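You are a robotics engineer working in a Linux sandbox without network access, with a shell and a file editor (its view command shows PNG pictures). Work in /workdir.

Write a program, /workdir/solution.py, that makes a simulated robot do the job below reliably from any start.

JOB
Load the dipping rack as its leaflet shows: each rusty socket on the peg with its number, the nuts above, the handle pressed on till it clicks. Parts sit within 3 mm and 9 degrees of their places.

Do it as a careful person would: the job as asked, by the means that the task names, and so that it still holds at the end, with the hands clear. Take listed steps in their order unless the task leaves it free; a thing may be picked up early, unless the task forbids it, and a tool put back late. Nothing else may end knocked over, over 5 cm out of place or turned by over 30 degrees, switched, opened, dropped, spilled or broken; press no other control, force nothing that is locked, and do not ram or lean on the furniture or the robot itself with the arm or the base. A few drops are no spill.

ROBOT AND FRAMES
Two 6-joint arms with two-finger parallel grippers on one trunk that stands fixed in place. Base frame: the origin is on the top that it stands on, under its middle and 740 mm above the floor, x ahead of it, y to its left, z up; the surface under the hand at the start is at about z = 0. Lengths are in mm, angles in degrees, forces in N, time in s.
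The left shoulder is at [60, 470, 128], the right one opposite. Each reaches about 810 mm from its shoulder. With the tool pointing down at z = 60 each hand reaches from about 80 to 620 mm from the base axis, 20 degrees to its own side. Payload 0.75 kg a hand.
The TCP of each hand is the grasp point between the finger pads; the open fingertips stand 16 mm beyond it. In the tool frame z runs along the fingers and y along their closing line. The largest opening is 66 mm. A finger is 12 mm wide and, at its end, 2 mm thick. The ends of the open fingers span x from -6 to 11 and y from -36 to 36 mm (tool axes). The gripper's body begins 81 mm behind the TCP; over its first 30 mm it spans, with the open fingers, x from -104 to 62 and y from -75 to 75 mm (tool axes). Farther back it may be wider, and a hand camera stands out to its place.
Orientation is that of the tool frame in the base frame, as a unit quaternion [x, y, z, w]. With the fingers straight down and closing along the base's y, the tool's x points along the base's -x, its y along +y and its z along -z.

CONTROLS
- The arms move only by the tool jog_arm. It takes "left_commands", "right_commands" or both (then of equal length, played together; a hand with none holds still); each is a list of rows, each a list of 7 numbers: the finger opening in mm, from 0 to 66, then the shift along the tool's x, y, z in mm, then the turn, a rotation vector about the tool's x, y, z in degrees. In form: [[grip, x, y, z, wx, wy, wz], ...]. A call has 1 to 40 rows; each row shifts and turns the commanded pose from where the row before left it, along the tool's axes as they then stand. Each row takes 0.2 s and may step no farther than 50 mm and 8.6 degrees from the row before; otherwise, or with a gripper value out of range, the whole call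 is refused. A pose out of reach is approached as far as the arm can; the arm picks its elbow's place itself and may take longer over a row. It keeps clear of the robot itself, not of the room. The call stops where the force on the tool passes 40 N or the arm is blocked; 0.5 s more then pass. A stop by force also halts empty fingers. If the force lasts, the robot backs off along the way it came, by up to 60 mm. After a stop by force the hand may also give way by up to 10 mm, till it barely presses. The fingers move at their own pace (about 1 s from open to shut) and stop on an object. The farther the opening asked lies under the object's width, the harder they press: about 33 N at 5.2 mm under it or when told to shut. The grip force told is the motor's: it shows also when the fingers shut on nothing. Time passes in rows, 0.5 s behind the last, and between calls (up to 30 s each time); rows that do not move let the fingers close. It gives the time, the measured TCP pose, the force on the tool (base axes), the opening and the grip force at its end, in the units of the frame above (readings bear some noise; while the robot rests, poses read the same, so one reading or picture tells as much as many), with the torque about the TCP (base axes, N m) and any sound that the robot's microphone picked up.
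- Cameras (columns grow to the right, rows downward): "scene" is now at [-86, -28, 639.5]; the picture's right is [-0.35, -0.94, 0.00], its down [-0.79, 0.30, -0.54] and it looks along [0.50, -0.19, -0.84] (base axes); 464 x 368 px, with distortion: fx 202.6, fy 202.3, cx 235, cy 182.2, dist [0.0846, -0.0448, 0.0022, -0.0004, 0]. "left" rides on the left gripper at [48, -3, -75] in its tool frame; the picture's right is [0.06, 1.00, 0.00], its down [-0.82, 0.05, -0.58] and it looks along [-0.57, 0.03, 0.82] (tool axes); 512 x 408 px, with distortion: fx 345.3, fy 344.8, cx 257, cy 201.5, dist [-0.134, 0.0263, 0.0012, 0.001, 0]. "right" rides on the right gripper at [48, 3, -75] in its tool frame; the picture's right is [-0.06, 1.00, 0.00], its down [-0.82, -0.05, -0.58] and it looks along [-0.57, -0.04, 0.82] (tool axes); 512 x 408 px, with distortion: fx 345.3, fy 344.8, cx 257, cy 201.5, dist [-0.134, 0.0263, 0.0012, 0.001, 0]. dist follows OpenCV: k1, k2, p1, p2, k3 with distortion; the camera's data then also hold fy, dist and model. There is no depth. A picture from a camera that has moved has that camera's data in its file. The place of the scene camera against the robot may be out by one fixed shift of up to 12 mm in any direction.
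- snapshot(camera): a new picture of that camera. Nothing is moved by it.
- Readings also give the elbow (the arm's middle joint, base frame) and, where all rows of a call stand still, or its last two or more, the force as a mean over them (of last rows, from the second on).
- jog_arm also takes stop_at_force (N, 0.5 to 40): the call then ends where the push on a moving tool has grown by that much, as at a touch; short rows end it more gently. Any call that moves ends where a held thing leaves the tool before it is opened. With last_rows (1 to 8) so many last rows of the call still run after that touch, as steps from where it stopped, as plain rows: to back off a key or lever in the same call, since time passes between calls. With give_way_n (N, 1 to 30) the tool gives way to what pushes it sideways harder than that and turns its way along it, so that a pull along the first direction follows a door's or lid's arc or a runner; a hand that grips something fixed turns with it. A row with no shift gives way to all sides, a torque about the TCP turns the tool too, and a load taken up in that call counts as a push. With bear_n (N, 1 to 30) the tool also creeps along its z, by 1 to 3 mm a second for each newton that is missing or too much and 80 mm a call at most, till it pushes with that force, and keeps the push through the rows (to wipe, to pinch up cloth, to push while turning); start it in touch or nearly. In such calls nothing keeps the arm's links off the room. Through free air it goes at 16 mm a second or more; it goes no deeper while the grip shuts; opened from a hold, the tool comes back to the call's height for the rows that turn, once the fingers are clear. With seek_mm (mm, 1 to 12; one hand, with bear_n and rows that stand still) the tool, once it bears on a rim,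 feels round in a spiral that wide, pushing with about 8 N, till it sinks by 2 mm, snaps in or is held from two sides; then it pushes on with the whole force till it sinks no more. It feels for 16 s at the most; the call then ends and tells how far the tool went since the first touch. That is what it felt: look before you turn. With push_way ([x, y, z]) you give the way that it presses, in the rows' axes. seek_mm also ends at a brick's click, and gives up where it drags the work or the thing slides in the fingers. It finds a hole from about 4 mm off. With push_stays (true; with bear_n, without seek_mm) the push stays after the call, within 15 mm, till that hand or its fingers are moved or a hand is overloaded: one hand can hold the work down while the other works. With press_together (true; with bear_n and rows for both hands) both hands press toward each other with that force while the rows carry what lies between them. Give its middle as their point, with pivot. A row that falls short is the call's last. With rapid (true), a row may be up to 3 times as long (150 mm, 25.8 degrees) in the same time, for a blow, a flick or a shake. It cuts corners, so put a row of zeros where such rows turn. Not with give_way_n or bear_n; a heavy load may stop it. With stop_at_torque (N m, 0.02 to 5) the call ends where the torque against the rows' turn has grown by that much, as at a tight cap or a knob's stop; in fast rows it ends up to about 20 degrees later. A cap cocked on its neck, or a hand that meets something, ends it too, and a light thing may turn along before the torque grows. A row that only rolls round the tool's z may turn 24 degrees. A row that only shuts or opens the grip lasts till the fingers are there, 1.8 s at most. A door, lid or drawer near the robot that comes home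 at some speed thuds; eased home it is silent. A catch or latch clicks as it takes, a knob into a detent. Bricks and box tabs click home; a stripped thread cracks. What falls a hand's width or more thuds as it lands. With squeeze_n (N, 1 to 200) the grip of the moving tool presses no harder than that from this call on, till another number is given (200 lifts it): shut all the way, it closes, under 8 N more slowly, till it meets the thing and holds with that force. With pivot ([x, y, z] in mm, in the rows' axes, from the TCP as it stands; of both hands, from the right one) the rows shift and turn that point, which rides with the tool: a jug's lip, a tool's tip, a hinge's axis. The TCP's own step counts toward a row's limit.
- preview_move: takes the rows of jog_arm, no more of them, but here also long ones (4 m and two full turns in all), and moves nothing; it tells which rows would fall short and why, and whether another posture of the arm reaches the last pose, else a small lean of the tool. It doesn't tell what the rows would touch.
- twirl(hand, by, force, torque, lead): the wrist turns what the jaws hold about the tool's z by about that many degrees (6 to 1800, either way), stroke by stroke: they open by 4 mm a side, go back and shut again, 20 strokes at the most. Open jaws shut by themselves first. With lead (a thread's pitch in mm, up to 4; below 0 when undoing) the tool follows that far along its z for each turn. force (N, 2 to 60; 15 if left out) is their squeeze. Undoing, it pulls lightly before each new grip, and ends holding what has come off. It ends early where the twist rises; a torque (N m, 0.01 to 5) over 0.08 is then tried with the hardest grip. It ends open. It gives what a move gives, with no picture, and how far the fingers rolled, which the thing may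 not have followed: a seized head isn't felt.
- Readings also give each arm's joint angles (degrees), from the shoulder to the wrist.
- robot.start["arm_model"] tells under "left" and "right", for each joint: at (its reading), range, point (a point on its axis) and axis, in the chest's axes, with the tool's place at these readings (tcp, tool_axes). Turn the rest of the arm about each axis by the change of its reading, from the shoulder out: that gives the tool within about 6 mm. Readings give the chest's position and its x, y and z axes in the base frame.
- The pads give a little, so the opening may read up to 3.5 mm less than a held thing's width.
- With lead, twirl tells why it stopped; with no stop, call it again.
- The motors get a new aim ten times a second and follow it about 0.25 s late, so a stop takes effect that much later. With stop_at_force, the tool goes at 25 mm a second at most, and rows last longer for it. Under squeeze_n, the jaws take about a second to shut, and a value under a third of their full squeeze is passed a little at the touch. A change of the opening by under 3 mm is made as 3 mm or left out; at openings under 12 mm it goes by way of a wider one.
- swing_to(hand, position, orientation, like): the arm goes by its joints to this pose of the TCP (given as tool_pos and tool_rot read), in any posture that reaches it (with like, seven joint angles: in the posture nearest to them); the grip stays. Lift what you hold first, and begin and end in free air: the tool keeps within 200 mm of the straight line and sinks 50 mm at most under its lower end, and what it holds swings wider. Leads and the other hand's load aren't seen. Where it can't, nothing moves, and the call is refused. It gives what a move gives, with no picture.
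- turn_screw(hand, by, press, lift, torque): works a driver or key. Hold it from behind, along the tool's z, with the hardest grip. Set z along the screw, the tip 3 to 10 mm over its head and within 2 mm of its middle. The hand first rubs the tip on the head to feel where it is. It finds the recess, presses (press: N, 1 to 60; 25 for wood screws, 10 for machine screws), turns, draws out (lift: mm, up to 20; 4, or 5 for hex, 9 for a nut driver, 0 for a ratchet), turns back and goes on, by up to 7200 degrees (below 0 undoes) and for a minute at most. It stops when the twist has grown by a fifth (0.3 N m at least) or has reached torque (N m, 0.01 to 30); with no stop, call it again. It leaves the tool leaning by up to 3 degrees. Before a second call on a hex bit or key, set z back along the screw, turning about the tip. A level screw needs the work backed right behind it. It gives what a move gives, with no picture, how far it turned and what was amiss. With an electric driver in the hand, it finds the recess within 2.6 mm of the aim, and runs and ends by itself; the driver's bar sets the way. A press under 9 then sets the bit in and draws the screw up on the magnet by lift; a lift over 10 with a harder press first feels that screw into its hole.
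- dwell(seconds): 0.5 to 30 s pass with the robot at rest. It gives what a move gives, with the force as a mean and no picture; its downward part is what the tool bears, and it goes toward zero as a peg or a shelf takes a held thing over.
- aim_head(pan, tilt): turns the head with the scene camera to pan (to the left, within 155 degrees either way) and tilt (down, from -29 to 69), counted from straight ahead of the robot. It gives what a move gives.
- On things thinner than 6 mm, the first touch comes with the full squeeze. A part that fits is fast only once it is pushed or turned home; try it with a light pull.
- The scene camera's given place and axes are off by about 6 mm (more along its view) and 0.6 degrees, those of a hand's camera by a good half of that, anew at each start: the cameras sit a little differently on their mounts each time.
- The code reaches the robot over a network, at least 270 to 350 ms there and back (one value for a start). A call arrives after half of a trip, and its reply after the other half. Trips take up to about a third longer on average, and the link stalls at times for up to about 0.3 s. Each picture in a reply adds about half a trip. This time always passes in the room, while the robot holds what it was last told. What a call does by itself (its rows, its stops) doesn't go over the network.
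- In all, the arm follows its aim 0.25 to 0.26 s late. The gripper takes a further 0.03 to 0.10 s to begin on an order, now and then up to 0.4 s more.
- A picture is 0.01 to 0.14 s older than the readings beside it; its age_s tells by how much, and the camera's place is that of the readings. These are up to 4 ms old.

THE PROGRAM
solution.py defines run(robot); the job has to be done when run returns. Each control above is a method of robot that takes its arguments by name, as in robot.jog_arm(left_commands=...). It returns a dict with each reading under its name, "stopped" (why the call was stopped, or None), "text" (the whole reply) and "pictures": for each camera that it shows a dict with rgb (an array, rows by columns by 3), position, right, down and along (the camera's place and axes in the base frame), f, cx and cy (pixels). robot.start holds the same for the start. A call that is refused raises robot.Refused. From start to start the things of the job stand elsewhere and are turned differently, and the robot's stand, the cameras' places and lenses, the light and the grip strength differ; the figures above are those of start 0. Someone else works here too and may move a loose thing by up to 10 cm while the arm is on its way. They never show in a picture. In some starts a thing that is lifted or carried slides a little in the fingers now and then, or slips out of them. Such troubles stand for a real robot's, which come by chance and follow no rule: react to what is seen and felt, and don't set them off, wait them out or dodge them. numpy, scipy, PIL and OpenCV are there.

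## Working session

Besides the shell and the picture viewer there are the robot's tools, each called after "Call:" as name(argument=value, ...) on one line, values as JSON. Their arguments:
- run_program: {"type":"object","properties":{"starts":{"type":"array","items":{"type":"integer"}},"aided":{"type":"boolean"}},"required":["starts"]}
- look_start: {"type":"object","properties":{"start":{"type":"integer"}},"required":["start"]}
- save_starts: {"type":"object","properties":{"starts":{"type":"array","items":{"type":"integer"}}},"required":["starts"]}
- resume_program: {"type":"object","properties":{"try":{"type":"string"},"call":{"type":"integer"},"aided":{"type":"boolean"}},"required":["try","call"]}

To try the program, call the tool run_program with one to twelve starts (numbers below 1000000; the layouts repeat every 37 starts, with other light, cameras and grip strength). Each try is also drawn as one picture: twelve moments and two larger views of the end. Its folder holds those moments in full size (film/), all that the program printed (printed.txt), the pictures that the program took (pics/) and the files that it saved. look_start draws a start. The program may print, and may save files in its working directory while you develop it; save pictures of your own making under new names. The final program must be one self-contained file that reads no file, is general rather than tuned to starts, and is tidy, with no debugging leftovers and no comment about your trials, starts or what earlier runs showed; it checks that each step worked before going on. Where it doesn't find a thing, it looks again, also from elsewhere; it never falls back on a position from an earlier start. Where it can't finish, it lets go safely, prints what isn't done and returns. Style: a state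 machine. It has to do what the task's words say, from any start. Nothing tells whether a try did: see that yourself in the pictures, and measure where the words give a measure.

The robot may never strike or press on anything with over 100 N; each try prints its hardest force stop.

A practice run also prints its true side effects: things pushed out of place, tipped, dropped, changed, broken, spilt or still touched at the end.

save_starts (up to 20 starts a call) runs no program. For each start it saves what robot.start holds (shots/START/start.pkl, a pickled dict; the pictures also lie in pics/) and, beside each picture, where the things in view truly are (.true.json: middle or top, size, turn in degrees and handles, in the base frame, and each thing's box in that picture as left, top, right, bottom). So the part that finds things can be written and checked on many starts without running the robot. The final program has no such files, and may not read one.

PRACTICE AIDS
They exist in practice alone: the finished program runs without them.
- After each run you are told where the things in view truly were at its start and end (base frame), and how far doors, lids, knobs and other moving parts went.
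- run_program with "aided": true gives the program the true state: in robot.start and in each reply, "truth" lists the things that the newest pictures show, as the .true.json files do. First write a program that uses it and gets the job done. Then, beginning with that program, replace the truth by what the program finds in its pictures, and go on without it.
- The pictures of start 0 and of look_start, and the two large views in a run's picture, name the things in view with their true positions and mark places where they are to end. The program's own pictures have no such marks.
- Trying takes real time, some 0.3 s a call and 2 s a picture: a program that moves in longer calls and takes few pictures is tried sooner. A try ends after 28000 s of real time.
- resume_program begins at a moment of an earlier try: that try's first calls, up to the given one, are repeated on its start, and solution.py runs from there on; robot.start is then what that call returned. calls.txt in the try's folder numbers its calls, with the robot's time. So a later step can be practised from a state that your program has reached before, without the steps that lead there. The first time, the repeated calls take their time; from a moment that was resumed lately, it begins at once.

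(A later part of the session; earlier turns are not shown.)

```bash
cd /workdir; sed -n 1,620p tmp/sol.py
```

```text
"""Loads the dipping rack: tube, sockets, deck, nuts, collar and handle, in the leaflet's order.

Both arms are first calibrated on the rack's hole pattern. Every part is then measured with a hand
camera, brought near the right arm if need be, measured again in the grip and felt onto its place.
Lengths are in mm and angles in degrees; a pose is a pair (position, rotation matrix).
"""
import re
from contextlib import suppress
from copy import copy
from dataclasses import dataclass
from functools import lru_cache
from itertools import chain, islice, product

import cv2
import numpy as np
from scipy.ndimage import uniform_filter
from scipy.optimize import linear_sum_assignment
from scipy.spatial.transform import Rotation

UP = np.array([0.0, 0.0, 1.0])


# ---------------------------------------------------------------- geometry

def turn(vector):
    return cv2.Rodrigues(np.radians(np.asarray(vector, float)))[0]


def turn_vector(R):
    return Rotation.from_matrix(R).as_rotvec(degrees=True)


def rx(angle):
    return turn([angle, 0, 0])


def ry(angle):
    return turn([0, angle, 0])


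def rz(angle):
    return turn([0, 0, angle])


def norm(v):
    return np.linalg.norm(v, axis=-1)


def wrap(angle, period=360.0):
    return (angle + period / 2) % period - period / 2


def bearing(v):
    return np.degrees(np.arctan2(v[..., 1], v[..., 0]))


def polar(radius, angle, z=0.0):
    a = np.radians(angle)
    return np.stack(np.broadcast_arrays(radius * np.cos(a), radius * np.sin(a), z), -1)


def compose(a, b):
    return a[0] + a[1] @ b[0], a[1] @ b[1]


def invert(a):
    return -a[1].T @ a[0], a[1].T


def apply(pose, points):
    return np.asarray(points, float) @ pose[1].T + pose[0]


def nudged(pose, step):
    """The pose shifted and turned along its own axes."""
    return compose(pose, (step[:3], turn(step[3:])))


def raised(pose, height):
    return pose[0] + UP * height, pose[1]


def lean(R):
    """Angle between a frame's z axis and the vertical."""
    return np.degrees(np.arccos(np.clip(R[2, 2], -1, 1)))


def heading(R):
    """Turn of a nearly upright frame about the vertical."""
    return np.degrees(np.arctan2(R[1, 0] - R[0, 1], R[0, 0] + R[1, 1]))


def hand_turn(yaw, pitch=0.0, roll=0.0):
    """Fingers down, the camera facing towards yaw; pitch swings the fingers that way."""
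    return rz(yaw) @ ry(-pitch) @ rx(roll) @ ry(180)


def jacobian(function, x, step=1e-3):
    value = function(x)
    return value, np.stack([(function(x + e * step) - value) / step for e in np.eye(len(x))], 1)


def minimise(residuals, x, rounds):
    for _ in range(rounds):
        value, J = jacobian(residuals, x)
        x = x - np.linalg.lstsq(J, value, rcond=None)[0]
    return x


class Trouble(Exception):
    """A step did not work."""


class Stopped(Trouble):
    """An arm did not get through its move."""


# ---------------------------------------------------------------- arms

UPPER_ARM, FOREARM, HAND = np.array([60.0, 0.0, 300.0]), 300.0, 199.7
FINGERTIP = 16.0
OPEN = 66.0
WRIST_SAG = 3.9e-3
FARTHEST_BACK, STRETCHED = -15.0, 15.0
OWN_AXES = np.array([[0.0, 0.0], [60.0, 470.0], [60.0, -470.0]])
OWN_SPACE = 215.0
ASTRAY = 7.0
STUCK = np.array([0.05, 0.12, 0.12, 0.3, 0.1, 0.4])
TOUCH = 4.5


class Arm:
    """One arm. Joint vectors are motor readings; poses are true ones, through the calibration."""

    def __init__(self, robot, side):
        self.robot, self.side = robot, side
        self.sign = 1.0 if side == "left" else -1.0
        start = robot.start
        self.shoulder = np.add(start["arm_model"][side]["point"][1], start["chest position"])
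        self.calibration = np.zeros(12)
        self.clicked = False
        self.read(start)
        self.mount = compose(invert(self.forward(self.q)), told_pose(start["pictures"][side]))
        self.aim = self.q.copy()
        self.grip = OPEN
        self.drag = 0.0
        self.tint = None
        self.forget_lag()

    def forget_lag(self):
        self.lag = {1: np.zeros(6), -1: np.zeros(6)}

    def chain(self, q):
        """The tool's pose, and the axes of the forearm's roll and the wrist's pitch."""
        upper = rz(-self.sign * q[0]) @ ry(q[1])
        fore = upper @ ry(q[2])
        wrist = fore @ rz(-self.sign * q[3]) @ ry(q[4])
        p = self.shoulder + upper @ UPPER_ARM + fore[:, 2] * FOREARM + wrist[:, 2] * HAND
        return (p, wrist @ rz(-self.sign * q[5])), -self.sign * fore[:, 2], wrist[:, 1]

    def forward(self, q):
        return self.chain(q)[0]

    def inverse(self, pose):
        p, R = pose
        w = p - R[:, 2] * HAND - self.shoulder
        upper, kink = norm(UPPER_ARM), np.degrees(np.arctan2(UPPER_ARM[0], UPPER_ARM[2]))
        bend = np.arccos(np.clip((w @ w - upper ** 2 - FOREARM ** 2) / (2 * upper * FOREARM), -1, 1))
        lift = (np.arctan2(norm(w[:2]), w[2])
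                - np.arctan2(FOREARM * np.sin(bend), upper + FOREARM * np.cos(bend)))
        M = (rz(bearing(w)) @ ry(np.degrees(lift + bend))).T @ R
        return np.array([-self.sign * bearing(w), np.degrees(lift) - kink, np.degrees(bend) + kink,
                         -self.sign * bearing(M[:, 2]), lean(M),
                         -self.sign * np.degrees(np.arctan2(M[2, 1], -M[2, 0]))])

    def error(self, q, calibration):
        """How far the joints truly stand from their readings: offsets and the sag of the wrist."""
        (_, R), roll_axis, pitch_axis = self.chain(q)
        centre = 95 * R[:, 2] - 10 * R[:, 0]
        moment = WRIST_SAG * np.array([-centre[1], centre[0], 0.0])
        return calibration[6:] + [0, 0, 0, roll_axis @ moment, pitch_axis @ moment, 0]

    def tool(self, q=None):
        q = self.q if q is None else q
        return self.forward(q + self.error(q, self.calibration))

    def camera(self, q, calibration):
        tool = self.forward(q + self.error(q, calibration))
        return compose(tool, (self.mount[0] + calibration[:3], turn(calibration[3:6]) @ self.mount[1]))

    def joints(self, pose):
        q = self.inverse(pose)
        q = q - self.error(q, self.calibration)
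        q[5] = wrap(q[5])
        return q

    def margin(self, pose):
        """Degrees by which a pose stays within the joints' ranges and keeps the upper arm off the wall."""
        q = self.joints(pose)
        return min(3 * (q[1] - FARTHEST_BACK), 67 - q[1], q[2] - 26, 160 - q[2], 110 - abs(q[3]),
                   q[4] - 12, 123 - q[4], 171 - abs(q[5]))

    def allows(self, poses, gap):
        """Whether the robot lets the hand take these poses; it is asked about those near its own body."""
        p, R = poses[0]
        inward = min(OWN_AXES - p[:2], key=norm)
        if norm(inward) > OWN_SPACE:
            return True
        inward = np.r_[inward / norm(inward), -0.7]
        clear = self.joints((p - 90 * inward, R))
        goals = [self.joints((p + 4 * inward, R)) for p, R in poses]
        way = [*np.linspace(self.aim, clear, 16)[1:], *np.linspace(clear, goals[0], 5)[1:-1], *goals]
        short = self.robot.preview_move(**self.rows(way, gap)).get(f"{self.side} hand would fall short", "")
        return all(int(row) <= 15 for row in re.findall(r"\d+", short.split("(")[0]))

    def aimed(self, target, R, distance):
        """The tool's pose, turned by R, that has the camera look at the target from a distance."""
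        return target - R @ (self.mount[0] + distance * self.mount[1][:, 2]), R

    def read(self, reply):
        side = self.side
        self.reply = reply
        self.q = self.inverse((np.array(reply[side + "_tool_pos"], float),
                               Rotation.from_quat(reply[side + "_tool_rot"]).as_matrix()))
        self.gap = reply[side + "_finger_gap"]
        self.force = np.array(reply[side + "_wrist_force"], float)
        self.clicked |= any(sound in str(reply.get("heard")) for sound in ("snap", "click"))

    def look(self):
        picture = self.robot.snapshot(camera=self.side)["pictures"][self.side]
        q = self.inverse(compose(told_pose(picture), invert(self.mount)))
        view = View(picture, self.camera(q, self.calibration))
        view.q, view.tool = q, self.tool(q)
        view.hide_fingers(self.gap)
        return view

    def rows(self, aims, grip):
        poses = [self.forward(q) for q in [self.aim, *aims]]
        steps = [compose(invert(a), b) for a, b in zip(poses, poses[1:])]
        return {self.side + "_commands": [[float(v) for v in (grip, *p, *turn_vector(R))] for p, R in steps]}

    def send(self, aims):
        """Commands the joint vectors one after another; raises Stopped if the arm does not get through."""
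        for first in range(0, len(aims), 40):
            batch = aims[first:first + 40]
            self.read(self.robot.jog_arm(**self.rows(batch, self.grip)))
            self.aim = np.array(batch[-1])
            short = abs(self.aim - self.q).max() > ASTRAY or any("out of reach" in key for key in self.reply)
            if self.reply["stopped"] or short:
                self.aim = self.q.copy()
                raise Stopped(f"the {self.side} arm stopped: {self.reply['stopped'] or 'it fell short'}")

    def bend_elbow(self):
        """A straight elbow may fold either way; tipping the wrist against its stop makes it fold the usual one."""
        for _ in range(15):
            if self.reply[self.side + "_joint angles"][3] < STRETCHED:
                with suppress(Stopped):
                    self.send([self.aim + [0, 0, 0, 0, 2, 0]])

    def between(self, a, b, step):
        """Joint vectors from a to b, each within one row's reach of the one before."""
        count = int(abs(b - a).max() / 7.5) + 1
        while True:
            way = [a + (b - a) * t for t in np.linspace(0, 1, count + 1)]
            poses = [self.forward(q) for q in way]
            excess = max(max(norm(m[0] - n[0]) / step, norm(turn_vector(m[1].T @ n[1])) / 8)
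                         for m, n in zip(poses, poses[1:]))
            if excess <= 1:
                return way[1:]
            count = max(count + 1, int(count * excess))

    def through(self, targets, step=30.0):
        """Moves through joint vectors in free air, leading each joint by the lag it last showed."""
        aims, lead, last, sense = [self.aim], self.aim - self.q, self.q, np.zeros(6)
        for q in targets:
            moves = abs(q - last) > 0.03
            sense = np.where(moves, np.sign(q - last), sense)
            last = np.where(moves, q, last)
            lead = np.select([sense > 0, sense < 0], [self.lag[1], self.lag[-1]], lead)
            aims += self.between(aims[-1], q + lead, step)
        self.send(aims[1:])
        for way in (1, -1):
            self.lag[way] = np.where(sense == way, np.clip(self.aim - self.q, -3, 3), self.lag[way])

    def line(self, goal):
        """A straight move in free air that begins and ends gently."""
        p, R = self.tool()
        swing = turn_vector(R.T @ goal[1])
        count = int(max(np.sqrt(norm(goal[0] - p)), norm(swing) / 4)) + 1
        shares = (1 - np.cos(np.linspace(0, np.pi, count + 1)[1:])) / 2
        self.through([self.joints((p + (goal[0] - p) * t, R @ turn(swing * t))) for t in shares])
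        if p[2] - goal[0][2] > 8:
            self.drag = self.force[2]

    def miss(self, goal, q=None):
        p, R = self.tool(q)
        return np.r_[p - goal[0], turn_vector(R @ goal[1].T)]

    def step_to(self, goal):
        """A short, exact move; joints that would barely move stay stuck and the others make up for them."""
        q = self.joints(goal)
        free = abs(q - self.q) >= STUCK
        q = np.where(free, q, self.q)
        off, J = jacobian(lambda v: self.miss(goal, v) * [3, 3, 1, 1.5, 1.5, 1], q)
        q[free] -= np.linalg.lstsq(J[:, free], off, rcond=None)[0]
        self.through([q], 6)

    def creep(self, goal, step, way=UP):
        """Closes in on the goal along a line in short steps; tells whether it got there without bearing on anything."""
        lag, left = dict(self.lag), self.miss(goal)[:3] @ way
        for _ in range(int(left / step) + 6):
            if left < 1:
                return True
            stride = left / max(1, np.ceil(left / step - 0.3))
            self.step_to((goal[0] + way * (left - stride), goal[1]))
            before, left = left, self.miss(goal)[:3] @ way
            if self.force[2] - self.drag > TOUCH * (1 if before - left < 0.7 * stride else 2):
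                break
        self.lag = lag
        return False

    def centre(self, goal, within):
        """Corrects the hand's place sideways, without rising."""
        for _ in range(3):
            miss = self.miss(goal)
            if norm(miss[:2]) > within:
                self.step_to(raised(goal, np.clip(miss[2], -1.5, 0)))

    def push(self, shift):
        """Shifts the command without minding the lag, as is needed in contact."""
        p, R = self.forward(self.aim)
        count = int(norm(shift) / 4) + 1
        self.send([self.inverse((p + shift * (i + 1) / count, R)) for i in range(count)])

    def ease(self):
        """Takes the push off, leaving the hand where it is."""
        self.send(self.between(self.aim, self.q, 6))

    def fingers(self, opening):
        self.grip = float(np.clip(opening, 0, OPEN))
        self.send([self.aim] * 2)


# ---------------------------------------------------------------- pictures

FINGER_OUTLINE = np.array([[-1.3, 0.3, 17.3], [8.6, 0.3, 17.3], [-45, 11.5, -73], [11.3, 49, -43], [-25, 60, -60]])


def told_pose(picture):
    u, _, v = np.linalg.svd(np.array([picture["right"], picture["down"], picture["along"]], float).T)
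    return np.array(picture["position"], float), u @ v


def sample(image, pixels):
    grid = pixels.reshape(-1, pixels.shape[-2], 2).astype(np.float32)
    values = cv2.remap(image, grid[..., 0], grid[..., 1], cv2.INTER_CUBIC, borderMode=cv2.BORDER_REPLICATE)
    return values.reshape(pixels.shape[:-1] + image.shape[2:])


class View:
    """A picture with its camera's pose and a mask of what cannot be used in it."""

    def __init__(self, picture, pose):
        self.rgb = picture["rgb"].astype(np.float32)
        self.pose = pose
        self.focal = np.array([picture["f"], picture.get("fy", picture["f"])])
        self.centre = np.array([picture["cx"], picture["cy"]])
        self.dist = np.array(picture.get("dist", np.zeros(5)), float)
        self.q = self.tool = None
        self.uncover()

    def uncover(self):
        self.hidden = np.ones(self.rgb.shape[:2], np.uint8)
        self.hidden[3:-3, 3:-3] = 0

    def project(self, points):
        X = (points - self.pose[0]) @ self.pose[1]
        depth = np.maximum(X[..., 2], 1.0)
        x, y = X[..., 0] / depth, X[..., 1] / depth
        k1, k2, p1, p2, k3 = self.dist
        r2 = np.minimum(x * x + y * y, 2.0)
        gain = 1 + r2 * (k1 + r2 * (k2 + r2 * k3))
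        return np.stack([x * gain + 2 * p1 * x * y + p2 * (r2 + 2 * x * x),
                         y * gain + 2 * p2 * x * y + p1 * (r2 + 2 * y * y)], -1) * self.focal + self.centre

    def on_plane(self, pixels, z):
        K = np.array([[self.focal[0], 0, self.centre[0]], [0, self.focal[1], self.centre[1]], [0, 0, 1]])
        flat = cv2.undistortPoints(np.asarray(pixels, float).reshape(-1, 1, 2), K, self.dist)[:, 0]
        rays = np.c_[flat, np.ones(len(flat))] @ self.pose[1].T
        return self.pose[0] + rays * ((z - self.pose[0][2]) / rays[:, 2:])

    def shows(self, pixels):
        height, width = self.hidden.shape
        u = np.clip(np.round(pixels[..., 0]), 0, width - 1).astype(int)
        v = np.clip(np.round(pixels[..., 1]), 0, height - 1).astype(int)
        return self.hidden[v, u] == 0

    def cover(self, pixels, grow):
        hull = cv2.convexHull(np.clip(pixels, -3000, 3000).round().astype(np.int32))
        cv2.fillConvexPoly(self.hidden, hull, 1)
        cv2.polylines(self.hidden, [hull], True, 1, grow)

    def hide(self, pieces, grow=5):
        self.hidden = self.hidden.copy()
        for points in pieces:
            ahead = (points - self.pose[0]) @ self.pose[1][:, 2] > 10
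            if ahead.any():
                self.cover(self.project(points[ahead]), grow)

    def hide_fingers(self, gap):
        for side in (1, -1):
            X = apply(invert(self.pose), apply(self.tool, (FINGER_OUTLINE + [0, gap / 2, 0]) * [1, side, 1]))
            self.cover(X[:, :2] / X[:, 2:] * self.focal * 0.98 + self.centre, 13)


@dataclass
class Edges:
    """Points on a thing's edges, in its own frame, with the way along and the way out at each.

    A sense of 1 is an edge that gets brighter outwards, -1 darker, 0 a thin dark line and 2 any change.
    """
    points: np.ndarray
    along: np.ndarray
    out: np.ndarray
    sense: np.ndarray

    @staticmethod
    def of(points, along, out, sense):
        return Edges(points, np.broadcast_to(along, points.shape), np.broadcast_to(out, points.shape),
                     np.full(len(points), sense))

    @staticmethod
    def join(pieces):
        return Edges(*(np.concatenate(field) for field in zip(*(vars(e).values() for e in pieces))))

    def only(self, keep):
        return Edges(*(field[keep] for field in vars(self).values()))

    def moved(self, pose):
        return Edges(apply(pose, self.points), self.along @ pose[1].T, self.out @ pose[1].T, self.sense)

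    def in_picture(self, view, pose):
        """Pixels of the points, and the unit normals there."""
        pixels = view.project(apply(pose, self.points))
        along = view.project(apply(pose, self.points + 0.1 * self.along)) - pixels
        out = view.project(apply(pose, self.points + 0.1 * self.out)) - pixels
        normals = along[:, ::-1] * [1, -1] / (norm(along)[:, None] + 1e-9)
        return pixels, normals * np.sign((normals * out).sum(1))[:, None]


def circle(centre, radius, sense, count=48):
    angles = np.arange(count) * 360 / count
    return Edges.of(centre + polar(radius, angles), polar(1, angles + 90), polar(1, angles), sense)


def edge_strength(view, shade, edges, pixels, normals, offsets):
    """How well each offset along each normal looks like the edge; the offsets are half a pixel apart."""
    spread = np.arange(offsets[0] - 2, offsets[-1] + 2.1, 0.5)
    colours = sample(view.rgb, pixels[:, None] + spread[:, None] * normals[:, None])
    values = colours @ np.asarray(shade, np.float32)
    sense = edges.sense[:, None]
    line = (values[:, 8:] + values[:, :-8]) / 2 - values[:, 4:-4]
    change = norm(colours[:, 6:-2] - colours[:, 2:-6]) / 1.5
    return np.select([sense == 0, sense == 2], [line, change], sense * (values[:, 6:-2] - values[:, 2:-6]))


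def find_edges(view, shade, edges, pose, reach):
    """The nearest strong edge to each point: its pixel, normal and strength, and whether it is in view."""
    pixels, normals = edges.in_picture(view, pose)
    offsets = np.arange(-reach, reach + 0.1, 0.5)
    strength = edge_strength(view, shade, edges, pixels, normals, offsets)
    a, b, c = strength[:, :-2], strength[:, 1:-1], strength[:, 2:]
    peaks = np.where((b >= a) & (b >= c), b, 0)
    best = (peaks * np.exp(-0.5 * (offsets[1:-1] / reach) ** 2)).argmax(1)
    a, b, c, peaks = (v[np.arange(len(best)), best] for v in (a, b, c, peaks))
    offset = offsets[best + 1] + 0.25 * np.clip((a - c) / np.minimum(a - 2 * b + c, -1e-6), -1, 1)
    found = pixels + offset[:, None] * normals
    shown = view.shows(pixels)
    return found, normals, peaks * shown * view.shows(found), shown


@dataclass
class Fit:
    pose: tuple
    match: float
    seen: float


def fit_edges(views, shape, shade, pose, spread, reaches=(5, 3, 2, 2)):
    """Fits a pose to the edges in some views; spread is how far each of its six values may be off.

    shape gives the edges for an eye's position. The match is the share of the points in view that lie
    on an edge, and seen the share in view.
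    """
    step = np.zeros(6)
    for reach in reaches:
        now = nudged(pose, step)
        shapes = [shape(apply(invert(now), view.pose[0])) for view in views]
        results = [find_edges(view, shade, edges, now, reach) for view, edges in zip(views, shapes)]
        found, normals, strength, shown = (np.concatenate(field) for field in zip(*results))

        def misses(x):
            moved = nudged(pose, x)
            pixels = np.concatenate([v.project(apply(moved, e.points)) for v, e in zip(views, shapes)])
            return ((pixels - found) * normals).sum(1)

        trust = np.clip((strength - 4) / 20, 0, 1)
        for _ in range(3):
            miss, J = jacobian(misses, step)
            weight = trust / (1 + (miss / (0.3 * reach)) ** 2)
            prior = np.asarray(spread, float) ** -2
            step = step - np.linalg.solve(J.T @ (J * weight[:, None]) + np.diag(prior),
                                          J.T @ (weight * miss) + prior * step)
    hits = np.clip((strength - 4) / 6, 0, 1) * np.exp(-0.5 * (misses(step) / 0.9) ** 2)
    return Fit(nudged(pose, step), hits.sum() / max(shown.sum(), 1), shown.mean())


# ---------------------------------------------------------------- the rack's plates

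BASE_RADIUS, BASE_TOP = 80.0, 11.0
PEG_CIRCLE, PEG_ANGLES = 48.0, 30.0 + 60 * np.arange(6)
RINGS = {24: 17.43, 22: 15.81, 19: 14.5, 17: 12.93, 14: 11.5, 12: 9.95}
HOLES = np.concatenate([polar(radius, 60.0 * np.arange(6)) for radius in (30, 46, 62)])
GREY = (1 / 3, 1 / 3, 1 / 3)


def base_edges(numbers=()):
    """Holes and rim of the base's top, and the rings round the pegs if their numbers are known."""
    return Edges.join([circle(hole, 3.05, 1, 12) for hole in HOLES]
                      + [circle(np.zeros(3), BASE_RADIUS, -1, 120)]
                      + [circle(polar(PEG_CIRCLE, a), RINGS[n], 0, 32) for a, n in zip(PEG_ANGLES, numbers)])


def match_holes(view, centre, span):
    """Pose of a plate's top from its pattern of holes, searched for around a centre."""
    rim = 66
    axis = np.arange(-span - rim, span + rim + 1.0)
    pixels = view.project(centre + np.stack([*np.meshgrid(axis, axis, indexing="ij"), np.zeros((len(axis),) * 2)], -1))
    flat = cv2.GaussianBlur(sample(np.log(view.rgb.mean(2) + 15), pixels), (0, 0), 1.3)
    around = np.min([np.roll(flat, tuple(p[:2].round().astype(int)), (0, 1))
                     for p in polar(5.5, 30.0 * np.arange(12))], 0)
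    depth = (around - flat) * view.shows(pixels)
    peaks = (depth == cv2.dilate(depth, np.ones((7, 7)))) & (depth > 0.15)
    if peaks.sum() < 6:
        return None
    near = np.exp(-0.5 * (cv2.distanceTransform((~peaks).astype(np.uint8), cv2.DIST_L2, 3) / 3) ** 2)
    yaws = np.arange(-30, 30, 3)
    votes = np.array([sum(near[u:u + 2 * span + 1, v:v + 2 * span + 1]
                          for u, v, _ in (HOLES @ rz(yaw).T).round().astype(int) + rim) for yaw in yaws])
    k, u, v = np.unravel_index(votes.argmax(), votes.shape)
    first = (centre + [u - span, v - span, 0], rz(yaws[k]))
    spots, step = pixels[peaks], np.zeros(6)
    scale = view.focal[0] / norm(centre - view.pose[0])
    for tolerance in (6, 5, 3, 2):
        distance = norm(spots[:, None] - view.project(apply(nudged(first, step), HOLES)))
        close = distance.min(1) < tolerance * scale
        holes = HOLES[distance.argmin(1)[close]]
        step = minimise(lambda x: np.r_[(view.project(apply(nudged(first, x), holes)) - spots[close]).ravel(),
                                        x * [0.03, 0.03, 0.03, 0.3, 0.3, 0.3]], step, 2)
    return nudged(first, step) if close.sum() >= 7 else None


def ring_strengths(view, pose):
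    """For each peg, how clearly the ring of each socket number shows round it."""
    table = np.zeros((6, 6))
    for i, angle in enumerate(PEG_ANGLES):
        for j, radius in enumerate(RINGS.values()):
            ring = circle(polar(PEG_CIRCLE, angle), radius, 0, 32)
            pixels, normals = ring.in_picture(view, pose)
            strength = edge_strength(view, GREY, ring, pixels, normals, [0.0])[:, 0]
            table[i, j] = (strength * view.shows(pixels)).mean()
    return table


# ---------------------------------------------------------------- the parts' shapes

def ring(across, z, sides=48):
    """Corners of a regular polygon with a flat towards x, or of a circle."""
    radius = across / 2 / (np.cos(np.pi / sides) if sides < 12 else 1)
    return polar(radius, (np.arange(sides) + 0.5) * 360 / sides, z)


def prism(across, low, high, sides=48):
    return np.r_[ring(across, low, sides), ring(across, high, sides)]


def rounded_box(size, radius, z):
    ball = np.concatenate([polar(np.cos(a), np.arange(0, 360, 22.5), np.sin(a))
                           for a in np.radians(np.arange(-90, 91, 22.5))])
    corners = np.array([[i, j, k] for i in (-1, 1) for j in (-1, 1) for k in (-1, 1)]) * (np.divide(size, 2) - radius)
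    return np.concatenate([c + radius * ball[(ball * c >= -1e-9).all(1)] for c in corners]) + z * UP


def trace(corners, inside, sense, spacing=1.2):
    """Edges along a closed line of corners, with a point that lies within it."""
    ways = np.roll(corners, -1, 0) - corners
    ends = np.cumsum(norm(ways))
    count = int(np.clip(ends[-1] / spacing, 12, 120))
    marks = (np.arange(count) + 0.5) * ends[-1] / count
    k = np.searchsorted(ends, marks)
    along = ways[k] / norm(ways[k])[:, None]
    points = corners[k] + ways[k] - along * (ends[k] - marks)[:, None]
    return Edges.of(points, along, (points - inside) / norm(points - inside)[:, None], sense)


@dataclass(eq=False)
class Kind:
    """A part's shape, standing on its origin: convex pieces, and the openings in its top and its foot."""
    name: str
    colour: str
    width: float
    height: float
    pieces: list
    top: list
    foot: list
    period: float
    grip_height: float
    number: int = 0

    def __post_init__(self):
```

```bash
cd /workdir; sed -n 620,1200p tmp/sol.py
```

```text
    def __post_init__(self):
        self.points = np.concatenate(self.pieces)
        self.middle = UP * self.height / 2
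        self.radius = norm(self.points[:, :2]).max()
        self.reversible = self.number == 0 and len(self.pieces) == 1

    def edges(self, eye):
        """The outline and the openings that show from an eye's position."""
        axes = np.linalg.svd((self.middle - eye)[None])[2]

        def flat(points):
            X = (points - eye) @ axes.T
            return (1000 * X[:, 1:] / X[:, :1]).astype(np.float32)

        hulls = [piece[cv2.convexHull(flat(piece), returnPoints=False)[:, 0]] for piece in self.pieces]
        found = []
        for hull in hulls:
            edges = trace(hull, hull.mean(0), 2)
            for other in (flat(h) for h in hulls if h is not hull):
                edges = edges.only(np.array([cv2.pointPolygonTest(other, p.tolist(), False) < 0
                                             for p in flat(edges.points)], bool))
            found.append(edges)
        slope = 0.25 * norm(eye[:2])
        openings = self.top if eye[2] - self.height > slope else self.foot if -eye[2] > slope else []
        return Edges.join(found + [trace(corners, corners.mean(0), 2) for corners in openings])


def socket(number, width, height):
    return Kind(f"socket {number}", "rust", width, height, [prism(width, 0, height)],
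                [ring(number + 0.3, height, 6)], [ring(9.7, 0, 4)], 60, 17, number)


def sleeve(name, colour, width, height, bore, sides=48):
    return Kind(name, colour, width, height, [prism(width, 0, height, sides)],
                [ring(bore, height)], [ring(bore, 0)], 60 if sides == 6 else 0, max(height / 2, 10))


DECK_RADIUS, DECK_TOP = 68.0, 5.0
HANDLE_LEAN = 103.0
SOCKETS = [socket(24, 32.9, 35.7), socket(22, 29.9, 32.6), socket(19, 26.3, 30.4),
           socket(17, 23.6, 28.4), socket(14, 20.4, 26.4), socket(12, 17.6, 24.5)]
TUBE = sleeve("tube", "grey", 22, 44, 14.6)
NUT = sleeve("nut", "rust", 23.9, 12.7, 13.9, 6)
COLLAR = sleeve("collar", "black", 24, 13, 14.6)
DECK = Kind("deck", "blue", 26, 25, [prism(2 * DECK_RADIUS, 0, DECK_TOP, 120), prism(26, DECK_TOP, 25)]
            + [prism(12, DECK_TOP, 20, 16) + polar(PEG_CIRCLE, angle) for angle in PEG_ANGLES],
            [ring(12.6, 25, 6) @ rz(30)] + [ring(6.1, DECK_TOP, 24) + hole for hole in HOLES], [], 60, 14)
HANDLE = Kind("handle", "orange", 24, 34,
              [np.r_[prism(24.2, 0, 16), ring(17.2, 23.2)], rounded_box((56.3, 15.7, 14.9), 4.6, 26.8)],
              [], [ring(8.4, 0)], 180, 8)
HANDLE_BAR = (56.0, 27.0)
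KINDS = [TUBE, *SOCKETS, DECK, NUT, COLLAR, HANDLE]


@dataclass(eq=False)
class Part:
    kind: Kind
    pose: tuple
    distance: float = np.inf

    def middle(self):
        return apply(self.pose, self.kind.middle)

    def pieces(self):
        return [apply(self.pose, piece) for piece in self.kind.pieces]


# ---------------------------------------------------------------- finding parts in a picture

TONES = {"table": (0, 0, 0), "shade": (0.02, -0.02, -0.6), "white": (-0.13, 0.22, 0.15),
         "rust": (0.26, -0.01, -1.1), "grey": (-0.15, 0.26, -0.6), "black": (-0.09, 0.18, -1.35),
         "orange": (0.52, -0.55, -0.4), "blue": (-0.59, 0.75, -0.6)}
BLOBS = {"rust": ("rust",), "grey": ("grey", "black"), "black": ("grey", "black"),
         "orange": ("orange",), "blue": ("blue",)}
ON_TABLE = (8, 8, 1, 0.2, 0.2, 15)
SIGHT = 420.0
RESTING_MATCH, HELD_MATCH, STRAY_MATCH, KNOWN_MATCH = 0.68, 0.62, 0.7, 0.55
VOXEL = 2.5
PAD = np.array([3.0, 0.0, 11.0])


def tones(view):
    """Redness, blueness and brightness of each pixel, as logarithms."""
    return np.log(cv2.GaussianBlur(view.rgb, (0, 0), 1) + 8) @ np.float32([[1, 0, 0], [-1, -1, 1], [0, 1, 0]])


def colour_names(view, tint):
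    """The name of each pixel's colour, judged against the table's tint."""
    values = tones(view)
    table = (norm(values[..., :2] - tint) < 0.08) & (view.hidden == 0)
    values -= np.float32([*tint, np.median(values[table, 2]) if table.sum() > 500 else np.log(150)])
    distances = [norm((values - np.float32(tone)) * np.float32([1, 1, 0.3])) for tone in TONES.values()]
    return np.where(view.hidden == 0, np.array(list(TONES))[np.argmin(distances, 0)], "hidden")


def blobs(names, colour):
    """The outlines of the patches of a colour."""
    mask = cv2.morphologyEx(np.isin(names, BLOBS[colour]).astype(np.uint8), cv2.MORPH_OPEN, np.ones((3, 3)))
    mask = cv2.morphologyEx(mask, cv2.MORPH_CLOSE, np.ones((5, 5)))
    outlines = cv2.findContours(mask, cv2.RETR_EXTERNAL, cv2.CHAIN_APPROX_SIMPLE)[0]
    hulls = [hull_of(outline[:, 0]) for outline in outlines]
    return [hull for hull in hulls if cv2.contourArea(hull) > 120]


def resting_turns(kind):
    """The ways in which a part can rest on the table, as far as their outlines differ."""
    upright = [rz(yaw) for yaw in np.arange(0, kind.period or 1, 10)]
    if kind is DECK:
        return upright
    lying = rx(HANDLE_LEAN) if kind is HANDLE else rx(90) @ rz(30)
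    return upright + [rz(yaw) @ lying for yaw in range(0, 360 if kind is HANDLE else 180, 10)]


def rested(kind, R, middle):
    """Pose of a part that rests on the table, turned by R, under its middle."""
    return np.r_[(middle - R @ kind.middle)[:2], -(kind.points @ R[2]).min()], R


def hull_of(pixels):
    return cv2.convexHull(pixels.astype(np.float32))


def hull_centre(hull):
    moments = cv2.moments(hull)
    return np.array([moments["m10"], moments["m01"]]) / max(moments["m00"], 1e-6)


def overlap(view, kind, R, blob):
    """How well the part, turned by R and put where the blob is, covers it; and that pose."""
    height = kind.middle @ R[2] - (kind.points @ R[2]).min()
    middle = target = view.on_plane(hull_centre(blob), height)[0]
    for _ in range(2):
        pose = rested(kind, R, middle)
        hull = hull_of(view.project(apply(pose, kind.points)))
        middle = middle + target - view.on_plane(hull_centre(hull), height)[0]
    shared = cv2.intersectConvexConvex(hull, blob)[0]
    return shared / (cv2.contourArea(hull) + cv2.contourArea(blob) - shared), pose


def fit_part(views, kind, pose, frame, spread, reaches):
    """Fits a part to the edges round a first guess, by shifting and turning a frame that it rides in."""
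    within = compose(invert(frame), pose)
    fit = fit_edges(views, lambda eye: kind.edges(apply(invert(within), eye)).moved(within),
                    GREY, frame, spread, reaches)
    return Fit(compose(fit.pose, within), fit.match, fit.seen)


def fit_resting(view, kind, pose, reaches=(4, 3, 2, 2)):
    """Fits a part that keeps its height and its lean."""
    return fit_part([view], kind, pose, (pose[0] * [1, 1, 0], np.eye(3)), ON_TABLE, reaches)


def best_of(fits):
    return max(fits, key=lambda fit: fit.match)


def spot_deck(view, blob):
    top = match_holes(view, view.on_plane(hull_centre(blob), DECK_TOP)[0], 40)
    if top is None:
        return []
    return [(DECK, fit_resting(view, DECK, (top[0] * [1, 1, 0], rz(heading(top[1]))), (6, 4, 3, 2, 2)))]


def spot_small(view, colour, blob):
    guesses = []
    for kind in (k for k in KINDS if k.colour == colour):
        turns = resting_turns(kind)
        if overlap(view, kind, turns[0], blob)[0] < 0.25:
            continue
        covers = [overlap(view, kind, R, blob) for R in turns]
        for upright in (True, False):
            cover, pose = max((c for c in covers if (lean(c[1][1]) < 45) == upright), key=lambda c: c[0])
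            guesses.append((cover, kind, pose))
    best = max([cover for cover, _, _ in guesses], default=0)
    fits = []
    for cover, kind, pose in guesses:
        if cover > max(0.62, best - 0.14):
            for flip, twist in product((0, 180), (0, 15, 30, 45)) if kind.number else [(0, 0)]:
                turned = rested(kind, pose[1] @ rx(flip) @ rz(twist), apply(pose, kind.middle))
                fits.append((kind, fit_resting(view, kind, turned)))
    return fits


def stands_free(names, blob):
    """Whether a blob is wholly in view and has table round much of it."""
    inside = cv2.fillConvexPoly(np.zeros(names.shape, np.uint8), blob.astype(np.int32), 1)
    border = cv2.dilate(inside, np.ones((5, 5))) > 0
    around = names[(cv2.dilate(inside, np.ones((15, 15))) > 0) & ~border]
    return "hidden" not in names[border] and np.isin(around, ("table", "shade")).mean() > 0.3


def spot(view, names):
    """The parts that a picture shows resting on the table, as pairs of kind and fit."""
    found = []
    for colour in BLOBS:
        for blob in blobs(names, colour):
            if colour != "blue" and not stands_free(names, blob):
                continue
            place = view.on_plane(hull_centre(blob), 10)[0]
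            distance = (place - view.pose[0]) @ view.pose[1][:, 2]
            if not 30 < distance < SIGHT:
                continue
            fits = spot_deck(view, blob) if colour == "blue" else spot_small(view, colour, blob)
            found += [(kind, fit) for kind, fit in fits if fit.seen > (0.45 if kind is DECK else 0.8)]
    found.sort(key=lambda item: -item[1].match)
    kept = []
    for kind, fit in found:
        middle = apply(fit.pose, kind.middle)
        if fit.match > RESTING_MATCH and all(norm((middle - apply(f.pose, k.middle))[:2]) > 17 for k, f in kept):
            kept.append((kind, fit))
    return kept


def turned_like(kind, pose, former):
    """Of the poses that look alike, the one that is turned most nearly like the former."""
    twist = heading(pose[1].T @ former[1])
    return pose[0], pose[1] @ rz(twist - (wrap(twist, kind.period) if kind.period else 0))


def table_tint(view, centre):
    """Redness and blueness of the table round the base."""
    pixels = view.project(centre * [1, 1, 0] + polar(BASE_RADIUS + 25, np.arange(0, 360, 3.0)))
    return np.median(sample(tones(view), pixels)[view.shows(pixels), :2], 0)


def by_label(view, kind, pose):
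    """A socket's pose turned to its square drive, which has a flat under each of its two labels."""
    if not kind.number:
        return pose
    facing = bearing(apply(invert(pose), view.pose[0]))
    angles = facing + np.arange(-66, 67, 2.0)
    wall = np.stack([polar(kind.width / 2, angles, z) for z in np.linspace(0.25, 0.75, 14) * kind.height])
    blue = sample(view.rgb, view.project(apply(pose, wall)))[..., 2]
    white = (blue > 1.7 * np.median(blue) + 30).mean(0)
    corners = np.array([30.0, 90.0, 150.0])
    marks = [white[abs(wrap(angles - corner, 180)) < 24].sum() for corner in corners]
    label = corners[np.argmax(marks if max(marks) > 0.7 else abs(wrap(corners - facing, 180)))]
    return pose[0], pose[1] @ rz(label - 90)


def fit_held(view, kind, hold):
    """Fits a part between the fingers; hold is its last known pose in the tool's frame."""
    def fit_from(guess, spread, reaches):
        fit = fit_part([view], kind, compose(view.tool, guess), compose(view.tool, pads), spread, reaches)
        return Fit(compose(invert(view.tool), fit.pose), fit.match, fit.seen)

    pads = (PAD, np.eye(3))
    if kind is not DECK:
        view.uncover()
    best = fit_from(hold, (2, 2, 1.5, 1, 2, 4), (8, 5, 3, 2, 2))
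    if best.match < HELD_MATCH + 0.1:
        guesses = [compose((PAD + [across, 0, along], ry(pivot)), compose(invert(pads), hold))
                   for pivot in range(-48, 49, 12) for along in (-5, 0, 5, 10) for across in (-4, 0, 4)]
        rough = sorted((fit_from(g, (3, 2, 3, 1, 8, 6), (10, 5)) for g in guesses), key=lambda f: -f.match)
        other = best_of(fit_from(f.pose, (3, 2, 3, 1, 8, 6), (8, 5, 3, 2, 2)) for f in rough[:6])
        best = other if other.match > best.match + 0.05 else best
    return best


def filled_poses(views, tint, kind, place, pillars):
    """Poses round a place in which a part stays within its colour's patches in all views, and covers them."""
    def covered(view, found, points):
        hull = hull_of(view.project(points))
        return max([cv2.intersectConvexConvex(hull, blob)[0] / cv2.contourArea(blob) for blob in found], default=0)

    half = round((45 + kind.radius) / VOXEL)
    grid = place * [1, 1, 0] + VOXEL * np.moveaxis(np.mgrid[-half:half + 1, -half:half + 1, -2:58], 0, -1)
    patches = [blobs(colour_names(view, tint), kind.colour) for view in views]
    votes = 0
    for view, found in zip(views, patches):
        marks = np.full(view.hidden.shape, -1, np.float32)
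        for blob in found:
            cv2.fillConvexPoly(marks, blob.astype(np.int32), 1)
        votes = votes + sample(marks * (view.hidden == 0), view.project(grid)) / len(views)
    for x, y, radius, top in [*pillars, (0, 0, np.inf, 0)]:
        votes[(norm(grid[..., :2] - (x, y)) < radius - 3) & (grid[..., 2] < top - 1)] = -1
    dense = uniform_filter(votes, round(0.7 * kind.width / VOXEL), mode="constant")
    centres = np.unravel_index(dense.argmax(), dense.shape) + np.mgrid[-3:4, -3:4, -3:4].reshape(3, -1).T
    cloud = (kind.points - kind.middle)[::len(kind.points) // 48 or 1]
    cloud = np.r_[0.9 * cloud, 0.5 * cloud] / VOXEL
    scored = []
    for R in Rotation.random(500, random_state=0).as_matrix():
        R = R @ rx(180) if kind.reversible and R[2, 2] < 0 else R
        cells = centres[:, None] + np.round(cloud @ R.T).astype(int)
        fills = votes.take(np.ravel_multi_index(cells.T, votes.shape, mode="clip")).mean(0)
        pose = (grid[0, 0, 0] + VOXEL * centres[fills > fills.max() - 0.02].mean(0) - R @ kind.middle, R)
        cover = np.mean([covered(view, found, apply(pose, kind.points)) for view, found in zip(views, patches)])
        if fills.max() > 0.1:
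            scored.append((fills.max() + cover, pose))
    return [pose for _, pose in sorted(scored, key=lambda item: -item[0])[:16]]


def fit_stray(views, tint, kind, place, pillars):
    """Fits a part that may lie in any way, on or against other things, to several views of a place."""
    if kind is DECK:
        tops = [match_holes(view, place * [1, 1, 0] + UP * z, 50) for view in views for z in (10, 55, 100)]
        guesses = [compose(top, (-DECK_TOP * UP, np.eye(3))) for top in tops if top]
    else:
        guesses = filled_poses(views, tint, kind, place, pillars)
    fits = [fit_part(views, kind, pose, (apply(pose, kind.middle), pose[1]), (4, 4, 4, 12, 12, 20), (8, 6, 4, 3, 2, 2))
            for pose in guesses]
    return best_of([Fit(None, 0, 0), *(fit for fit in fits if fit.seen > 0.3)])


# ---------------------------------------------------------------- the rack

POST_HEX, POST_TOP = 82.0, 95.0
BASE = prism(2 * BASE_RADIUS, -BASE_TOP, 0)
POST = [prism(14, 0, POST_HEX, 12), prism(8, POST_HEX, POST_TOP, 12)]
PEGS = [prism(9, 0, 10, 4) @ rz(-angle) + polar(PEG_CIRCLE, angle) for angle in PEG_ANGLES]
CALIBRATION_SPREAD = np.array([3, 3, 3, 0.3, 0.3, 0.3, 1, 0.5, 0.7, 3, 3, 3])


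def find_base(picture):
    """The place of the brightest disc of the base's size that a scene picture shows in the work area."""
    view = View(picture, told_pose(picture))
    grid = np.stack(np.meshgrid(np.arange(0, 580, 3.0), np.arange(-480, 250, 3.0), BASE_TOP), -1)[:, :, 0]
    radius = 3 * norm(np.mgrid[-35:36, -35:36].T)
    disc, around = radius < BASE_RADIUS - 2, (radius > BASE_RADIUS) & (radius < BASE_RADIUS + 25)
    contrast = cv2.filter2D(sample(view.rgb, view.project(grid))[..., 2], -1, disc / disc.sum() - around / around.sum())
    inner = np.s_[35:-35, 35:-35]
    return grid[inner].reshape(-1, 3)[contrast[inner].argmax()]


def cut_off(pieces, z):
    """What stands higher than z of some pieces."""
    return [np.c_[points[:, :2], np.maximum(points[:, 2], z)] for points in pieces if points[:, 2].max() > z + 1]


class Rack:
    """Where the rack stands and what is on it, and the calibration of both arms against its base.

    The rack's frame lies in the middle of the base's top. Once the deck is on, it turns with the deck.
    """

    def __init__(self, arms, centre):
        self.arms = arms
        self.pose = (centre, np.eye(3))
        self.sightings = []
        self.rings = np.zeros((6, 6))
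        self.load = []
        self.twist = 0.0

    def numbers(self):
        """The socket number at each peg."""
        return [list(RINGS)[j] for j in linear_sum_assignment(self.rings, maximize=True)[1]]

    def loaded_pieces(self):
        return [piece for part in self.load for piece in part.pieces()]

    def pieces(self):
        return [apply(self.pose, piece) for piece in [BASE, *POST, *PEGS, *self.loaded_pieces()]]

    def sight(self, arm, view):
        """Adds a picture of the empty base to the calibration; tells whether it showed the base."""
        pose = match_holes(view, self.pose[0], 45)
        if pose is None:
            return False
        pose = (pose[0], pose[1] @ rz(-60 * round((heading(pose[1]) - heading(self.pose[1])) / 60)))
        fit = fit_edges([view], lambda eye: base_edges(), GREY, pose, [30] * 3 + [10] * 3, (4, 3, 2))
        if fit.match < 0.5 or fit.seen < 0.45:
            return False
        self.rings += ring_strengths(view, fit.pose)
        edges = base_edges(self.numbers())
        fit = fit_edges([view], lambda eye: edges, GREY, fit.pose, [30] * 3 + [10] * 3, (2, 2))
        self.sightings.append((arm, view.q, compose(invert(view.pose), fit.pose)))
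        self.calibrate()
        return True

    def calibrate(self):
        """Fits the base's pose and the arms' errors to all sightings; returns the share that disagree."""
        def misses(x):
            values = dict(zip(self.arms, x[4:].reshape(2, 12)))
            poses = [compose(arm.camera(q, values[arm]), seen) for arm, q, seen in self.sightings]
            return np.array([np.r_[(p - x[:3]) / 0.3, np.degrees(cv2.Rodrigues(R @ rz(-x[3]))[0][:, 0]) / 0.1]
                             for p, R in poses])

        x = np.r_[self.pose[0], heading(self.pose[1]), np.ravel([arm.calibration for arm in self.arms])]
        weights = np.ones((len(self.sightings), 1))
        for _ in range(3):
            x = minimise(lambda v: np.r_[(misses(v) * weights).ravel(), (v[2] - BASE_TOP) / 0.2,
                                         (v[4:].reshape(2, 12) / CALIBRATION_SPREAD).ravel()], x, 1)
            weights = (1 + (misses(x) ** 2).sum(1, keepdims=True) / 20) ** -0.5
        self.pose = (x[:3], rz(x[3]))
        for arm, values in zip(self.arms, x[4:].reshape(2, 12)):
            arm.calibration = values
        return (weights < 0.4).mean()

    def plate(self):
        """The topmost plate: its height in the rack's frame, and its edges."""
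        if all(part.kind is not DECK for part in self.load):
            return 0.0, base_edges(self.numbers())
        z = TUBE.height + DECK_TOP
        return z, Edges.join([circle(hole + UP * z, 3.05, 2, 12) for hole in HOLES]
                             + [circle(UP * z, DECK_RADIUS, 2, 120)])

    def measure(self, view, guess, z, edges, spread):
        """Fits the rack to the edges of its plate at height z, where nothing hides them.

        The deck tips on the post under an uneven load, so the pose is levelled about the deck's hub.
        """
        level, hub = (np.r_[guess[0][:2], BASE_TOP], rz(heading(guess[1]))), UP * (z + 8)
        view = copy(view)
        view.hide([apply(level, points) for points in cut_off(POST + self.loaded_pieces(), z)], 7)
        lowered = edges.moved((-hub, np.eye(3)))
        fit = fit_edges([view], lambda eye: lowered, GREY, (level[0] + hub, level[1]), spread, (9, 6, 4, 2, 2))
        return Fit((fit.pose[0] - hub, rz(heading(fit.pose[1]))), fit.match, fit.seen)

    def follow(self, view):
        """Updates the rack's pose from a picture of its topmost plate; tells whether it was found."""
        z, edges = self.plate()
        spread = (6, 6, 1, *[1.0 if z else 0.2] * 2, 4)
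        fit = self.measure(view, self.pose, z, edges, spread)
        top = None if fit.match > 0.6 and fit.seen > 0.12 else match_holes(view, self.pose[0] + UP * z, 110)
        if top:
            yaws = sorted(heading(top[1]) + 60 * np.arange(6), key=lambda yaw: abs(wrap(yaw - heading(self.pose[1]))))
            fit = best_of(self.measure(view, (top[0], rz(yaw)), z, edges, spread) for yaw in yaws[:1 if z else 6])
        if fit.match < 0.6 or fit.seen < 0.12:
            return False
        self.pose = fit.pose
        return True

    def gauge_twist(self, view):
        """Measures how far the deck is turned against the base, whose holes a slanting view shows."""
        holes = Edges.join([circle(hole, 3.05, 1, 12) for hole in HOLES])
        spread = (0.3, 0.3, 0.3, 0.1, 0.1, 4)
        guesses = [(self.pose[0], self.pose[1] @ rz(yaw)) for yaw in (-4, 0, 4)]
        fit = best_of(self.measure(view, guess, 0, holes, spread) for guess in guesses)
        if fit.match < 0.55 or fit.seen < 0.08:
            return False
        self.twist = wrap(heading(self.pose[1]) - heading(fit.pose[1]))
        return True

    def shows_seated(self, view, part, match):
        """Whether a picture shows a part at its pose in the rack's frame, with at least this match."""
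        pose = compose(self.pose, part.pose)
        above = cut_off(POST, part.pose[0][2] + part.kind.height)
        nearer = [p for q in self.load for p in q.pieces() if q.pose[0][2] >= part.pose[0][2]
                  and norm(apply(self.pose, q.middle()) - view.pose[0]) < norm(pose[0] - view.pose[0])
                  and norm(q.pose[0] - part.pose[0]) > 20]
        view = copy(view)
        view.hide([apply(self.pose, points) for points in above + nearer])
        fit = fit_edges([view], part.kind.edges, GREY, pose, (1, 1, 2, 2, 2, 6), (5, 4, 3, 2, 2))
        shift, R = compose(invert(pose), fit.pose)
        square = part.kind is not NUT or abs(heading(R)) < 7
        return fit.match > match and fit.seen > 0.3 and abs(shift[2]) < 3.5 and lean(R) < 8 and square


# ---------------------------------------------------------------- what stands on the table

CELL = 10.0
CELLS = np.stack(np.meshgrid(np.arange(-100, 800, CELL), np.arange(-800, 700, CELL), 0.0, indexing="ij"), -1)[:, :, 0]
OWN_PILLARS = np.r_[np.c_[OWN_AXES, [30, 70, 70], [700, 300, 300]], np.c_[OWN_AXES, [50, 100, 100], [80, 25, 25]]]
WORK_EDGES = (-500.0, 310.0)
NEAREST_WALL = -625.0
HEAP_SLOPE = 1.7
WIDE = 60.0


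def block(xs, ys, zs):
    axes = [np.linspace(low, high, int((high - low) / 25) + 2) for low, high in (xs, ys, zs)]
    return np.stack(np.meshgrid(*axes), -1).reshape(-1, 3)


HAND_BODY = np.concatenate([block((-30, 30), (-75, 75), (-111, -81)), block((30, 65), (-22, 22), (-110, -64)),
                            block((-104, -30), (-30, 30), (-135, -99)), block((-40, 40), (-40, 40), (-230, -111))])


@lru_cache(maxsize=None)
def hand_points(gap):
    """Points over the fingers at this opening, and over the gripper's body, in the tool's frame."""
    fingers = [(2.5 + u * min(5 + 0.37 * s, 30), side * (gap / 2 + v * min(2 + 0.38 * s, 30)), FINGERTIP - s)
               for s in range(0, 97, 6) for u in np.linspace(-1, 1, 5) for v in (0, 1) for side in (1, -1)]
    return np.r_[fingers, HAND_BODY]


def pillar(points):
    """The upright cylinder round some points: x, y, radius and top. Wide plates count as lower than they are."""
    centre = (points.min(0) + points.max(0))[:2] / 2
    radius = norm(points[:, :2] - centre).max()
    return *centre, radius, points[:, 2].max() - (8 if radius > WIDE else 0)


class Bench:
    """The loose parts, the rack with what is on it, and a map of where the table is bare."""

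    def __init__(self, rack):
        self.rack = rack
        self.parts = []
        self.bare = np.zeros(CELLS.shape[:2], bool)
        self.covered = np.zeros(CELLS.shape[:2], bool)
        self.heaps = np.zeros(CELLS.shape[:2])
        self.wall = NEAREST_WALL
        self.tried = []

    def note(self, view, tint):
        """Takes in a hand camera's picture; returns the loose parts that it shows."""
        view = copy(view)
        view.hide(self.rack.pieces(), 9)
        names = colour_names(view, tint)
        shown = [self.enter(view, kind, fit) for kind, fit in spot(view, names)]
        pixels = view.project(CELLS)
        depth = (CELLS - view.pose[0]) @ view.pose[1][:, 2]
        seen = view.shows(pixels) & (depth > 30) & (depth < SIGHT)
        plain = np.isin(names, ("table", "shade")).astype(np.float32)
        self.parts = [part for part in self.parts if part in shown or not self.is_gone(part, view, plain)]
        table = sample(plain, pixels) > 0.5
        self.bare |= seen & table
        self.covered |= seen & ~table
        for x, y, radius, _ in self.pillars(self.parts):
            self.bare |= norm(CELLS[..., :2] - (x, y)) < radius + CELL
        self.map_heaps()
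        return shown

    def map_heaps(self):
        """Guesses the height of what covers the table; the leaflet leans back from a long, straight foot."""
        inward = CELL * cv2.distanceTransform((~self.bare).astype(np.uint8), cv2.DIST_L2, 3)
        foot = (self.covered & ~self.bare & (CELLS[..., 0] > 400)).astype(np.uint8)
        foot = cv2.erode(cv2.morphologyEx(foot, cv2.MORPH_CLOSE, np.ones((1, 7))), np.ones((1, 25)))
        behind = CELL * np.maximum.accumulate(cv2.dilate(foot, np.ones((1, 29)))).cumsum(0)
        self.heaps = HEAP_SLOPE * np.maximum((inward - 2 * CELL) * self.covered, np.minimum(behind - CELL, 160))
        self.wall = min(NEAREST_WALL, CELLS[0, (self.bare.sum(0) > 15).argmax(), 1] + 2 * CELL)

    def masked(self, view, parts):
        """A copy of the view in which these parts and all that stands on the rack's plates are hidden."""
        pieces = [points for points in self.pieces(parts) if pillar(points)[2] < WIDE]
        z = self.rack.plate()[0]
        beside, over, plate = copy(view), copy(view), copy(view)
        beside.hide(pieces)
        over.hide(cut_off(pieces, BASE_TOP + z))
        plate.hide([apply(self.rack.pose, ring(2 * DECK_RADIUS, z))], 1)
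        beside.hidden = np.where(plate.hidden, over.hidden, beside.hidden)
        return beside

    def unexplained(self, view, tint, kind, parts):
        """Places where a picture has a patch of a part's colour and size that is none of these parts."""
        view = self.masked(view, parts)
        for blob in blobs(colour_names(view, tint), kind.colour):
            place = view.on_plane(hull_centre(blob), 20)[0]
            if norm((place - self.rack.pose[0])[:2]) < BASE_RADIUS:
                place = view.on_plane(hull_centre(blob), 20 + self.rack.plate()[0])[0]
            distance = norm(place - view.pose[0])
            radius = np.sqrt(cv2.contourArea(blob) / np.pi) * distance / view.focal[0]
            if distance < SIGHT and place[1] < WORK_EDGES[1] and 0.4 < radius / kind.radius < 3:
                yield place

    def confirm(self, part, view):
        """Measures a part anew, as far as a picture shows it; tells whether it may still be there."""
        view = self.masked(view, self.others(part))
        fit = best_of(fit_resting(view, part.kind, (part.pose[0] + shift, part.pose[1]), (8, 5, 3, 2, 2))
                      for shift in polar(np.array([0, 3, 3, 3, 3]), 90.0 * np.arange(5)))
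        if fit.seen > 0.4 and fit.match > KNOWN_MATCH:
            part.pose = fit.pose
        return fit.seen <= 0.4 or fit.match > KNOWN_MATCH

    @staticmethod
    def is_gone(part, view, plain):
        """Whether a picture shows bare table where the part was."""
        points = apply(part.pose, 0.7 * part.kind.points + 0.3 * part.kind.middle)
        depth = (points - view.pose[0]) @ view.pose[1][:, 2]
        return 30 < depth.min() and depth.max() < SIGHT and sample(plain, view.project(points)).mean() > 0.8

    def enter(self, view, kind, fit):
        new = Part(kind, fit.pose)
        new.distance = norm(new.middle() - view.pose[0])
        for part in self.parts:
            if norm((part.middle() - new.middle())[:2]) < 17:
                if new.distance < max(part.distance, 230):
                    part.kind, part.pose, part.distance = kind, new.pose, new.distance
                return part
        self.parts.append(new)
        return new

    def pieces(self, parts):
        return self.rack.pieces() + [piece for part in parts for piece in part.pieces()]

    def others(self, part):
        return [other for other in self.parts if other is not part]

    def pillars(self, parts):
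        return np.array([pillar(points) for points in self.pieces(parts)])
```

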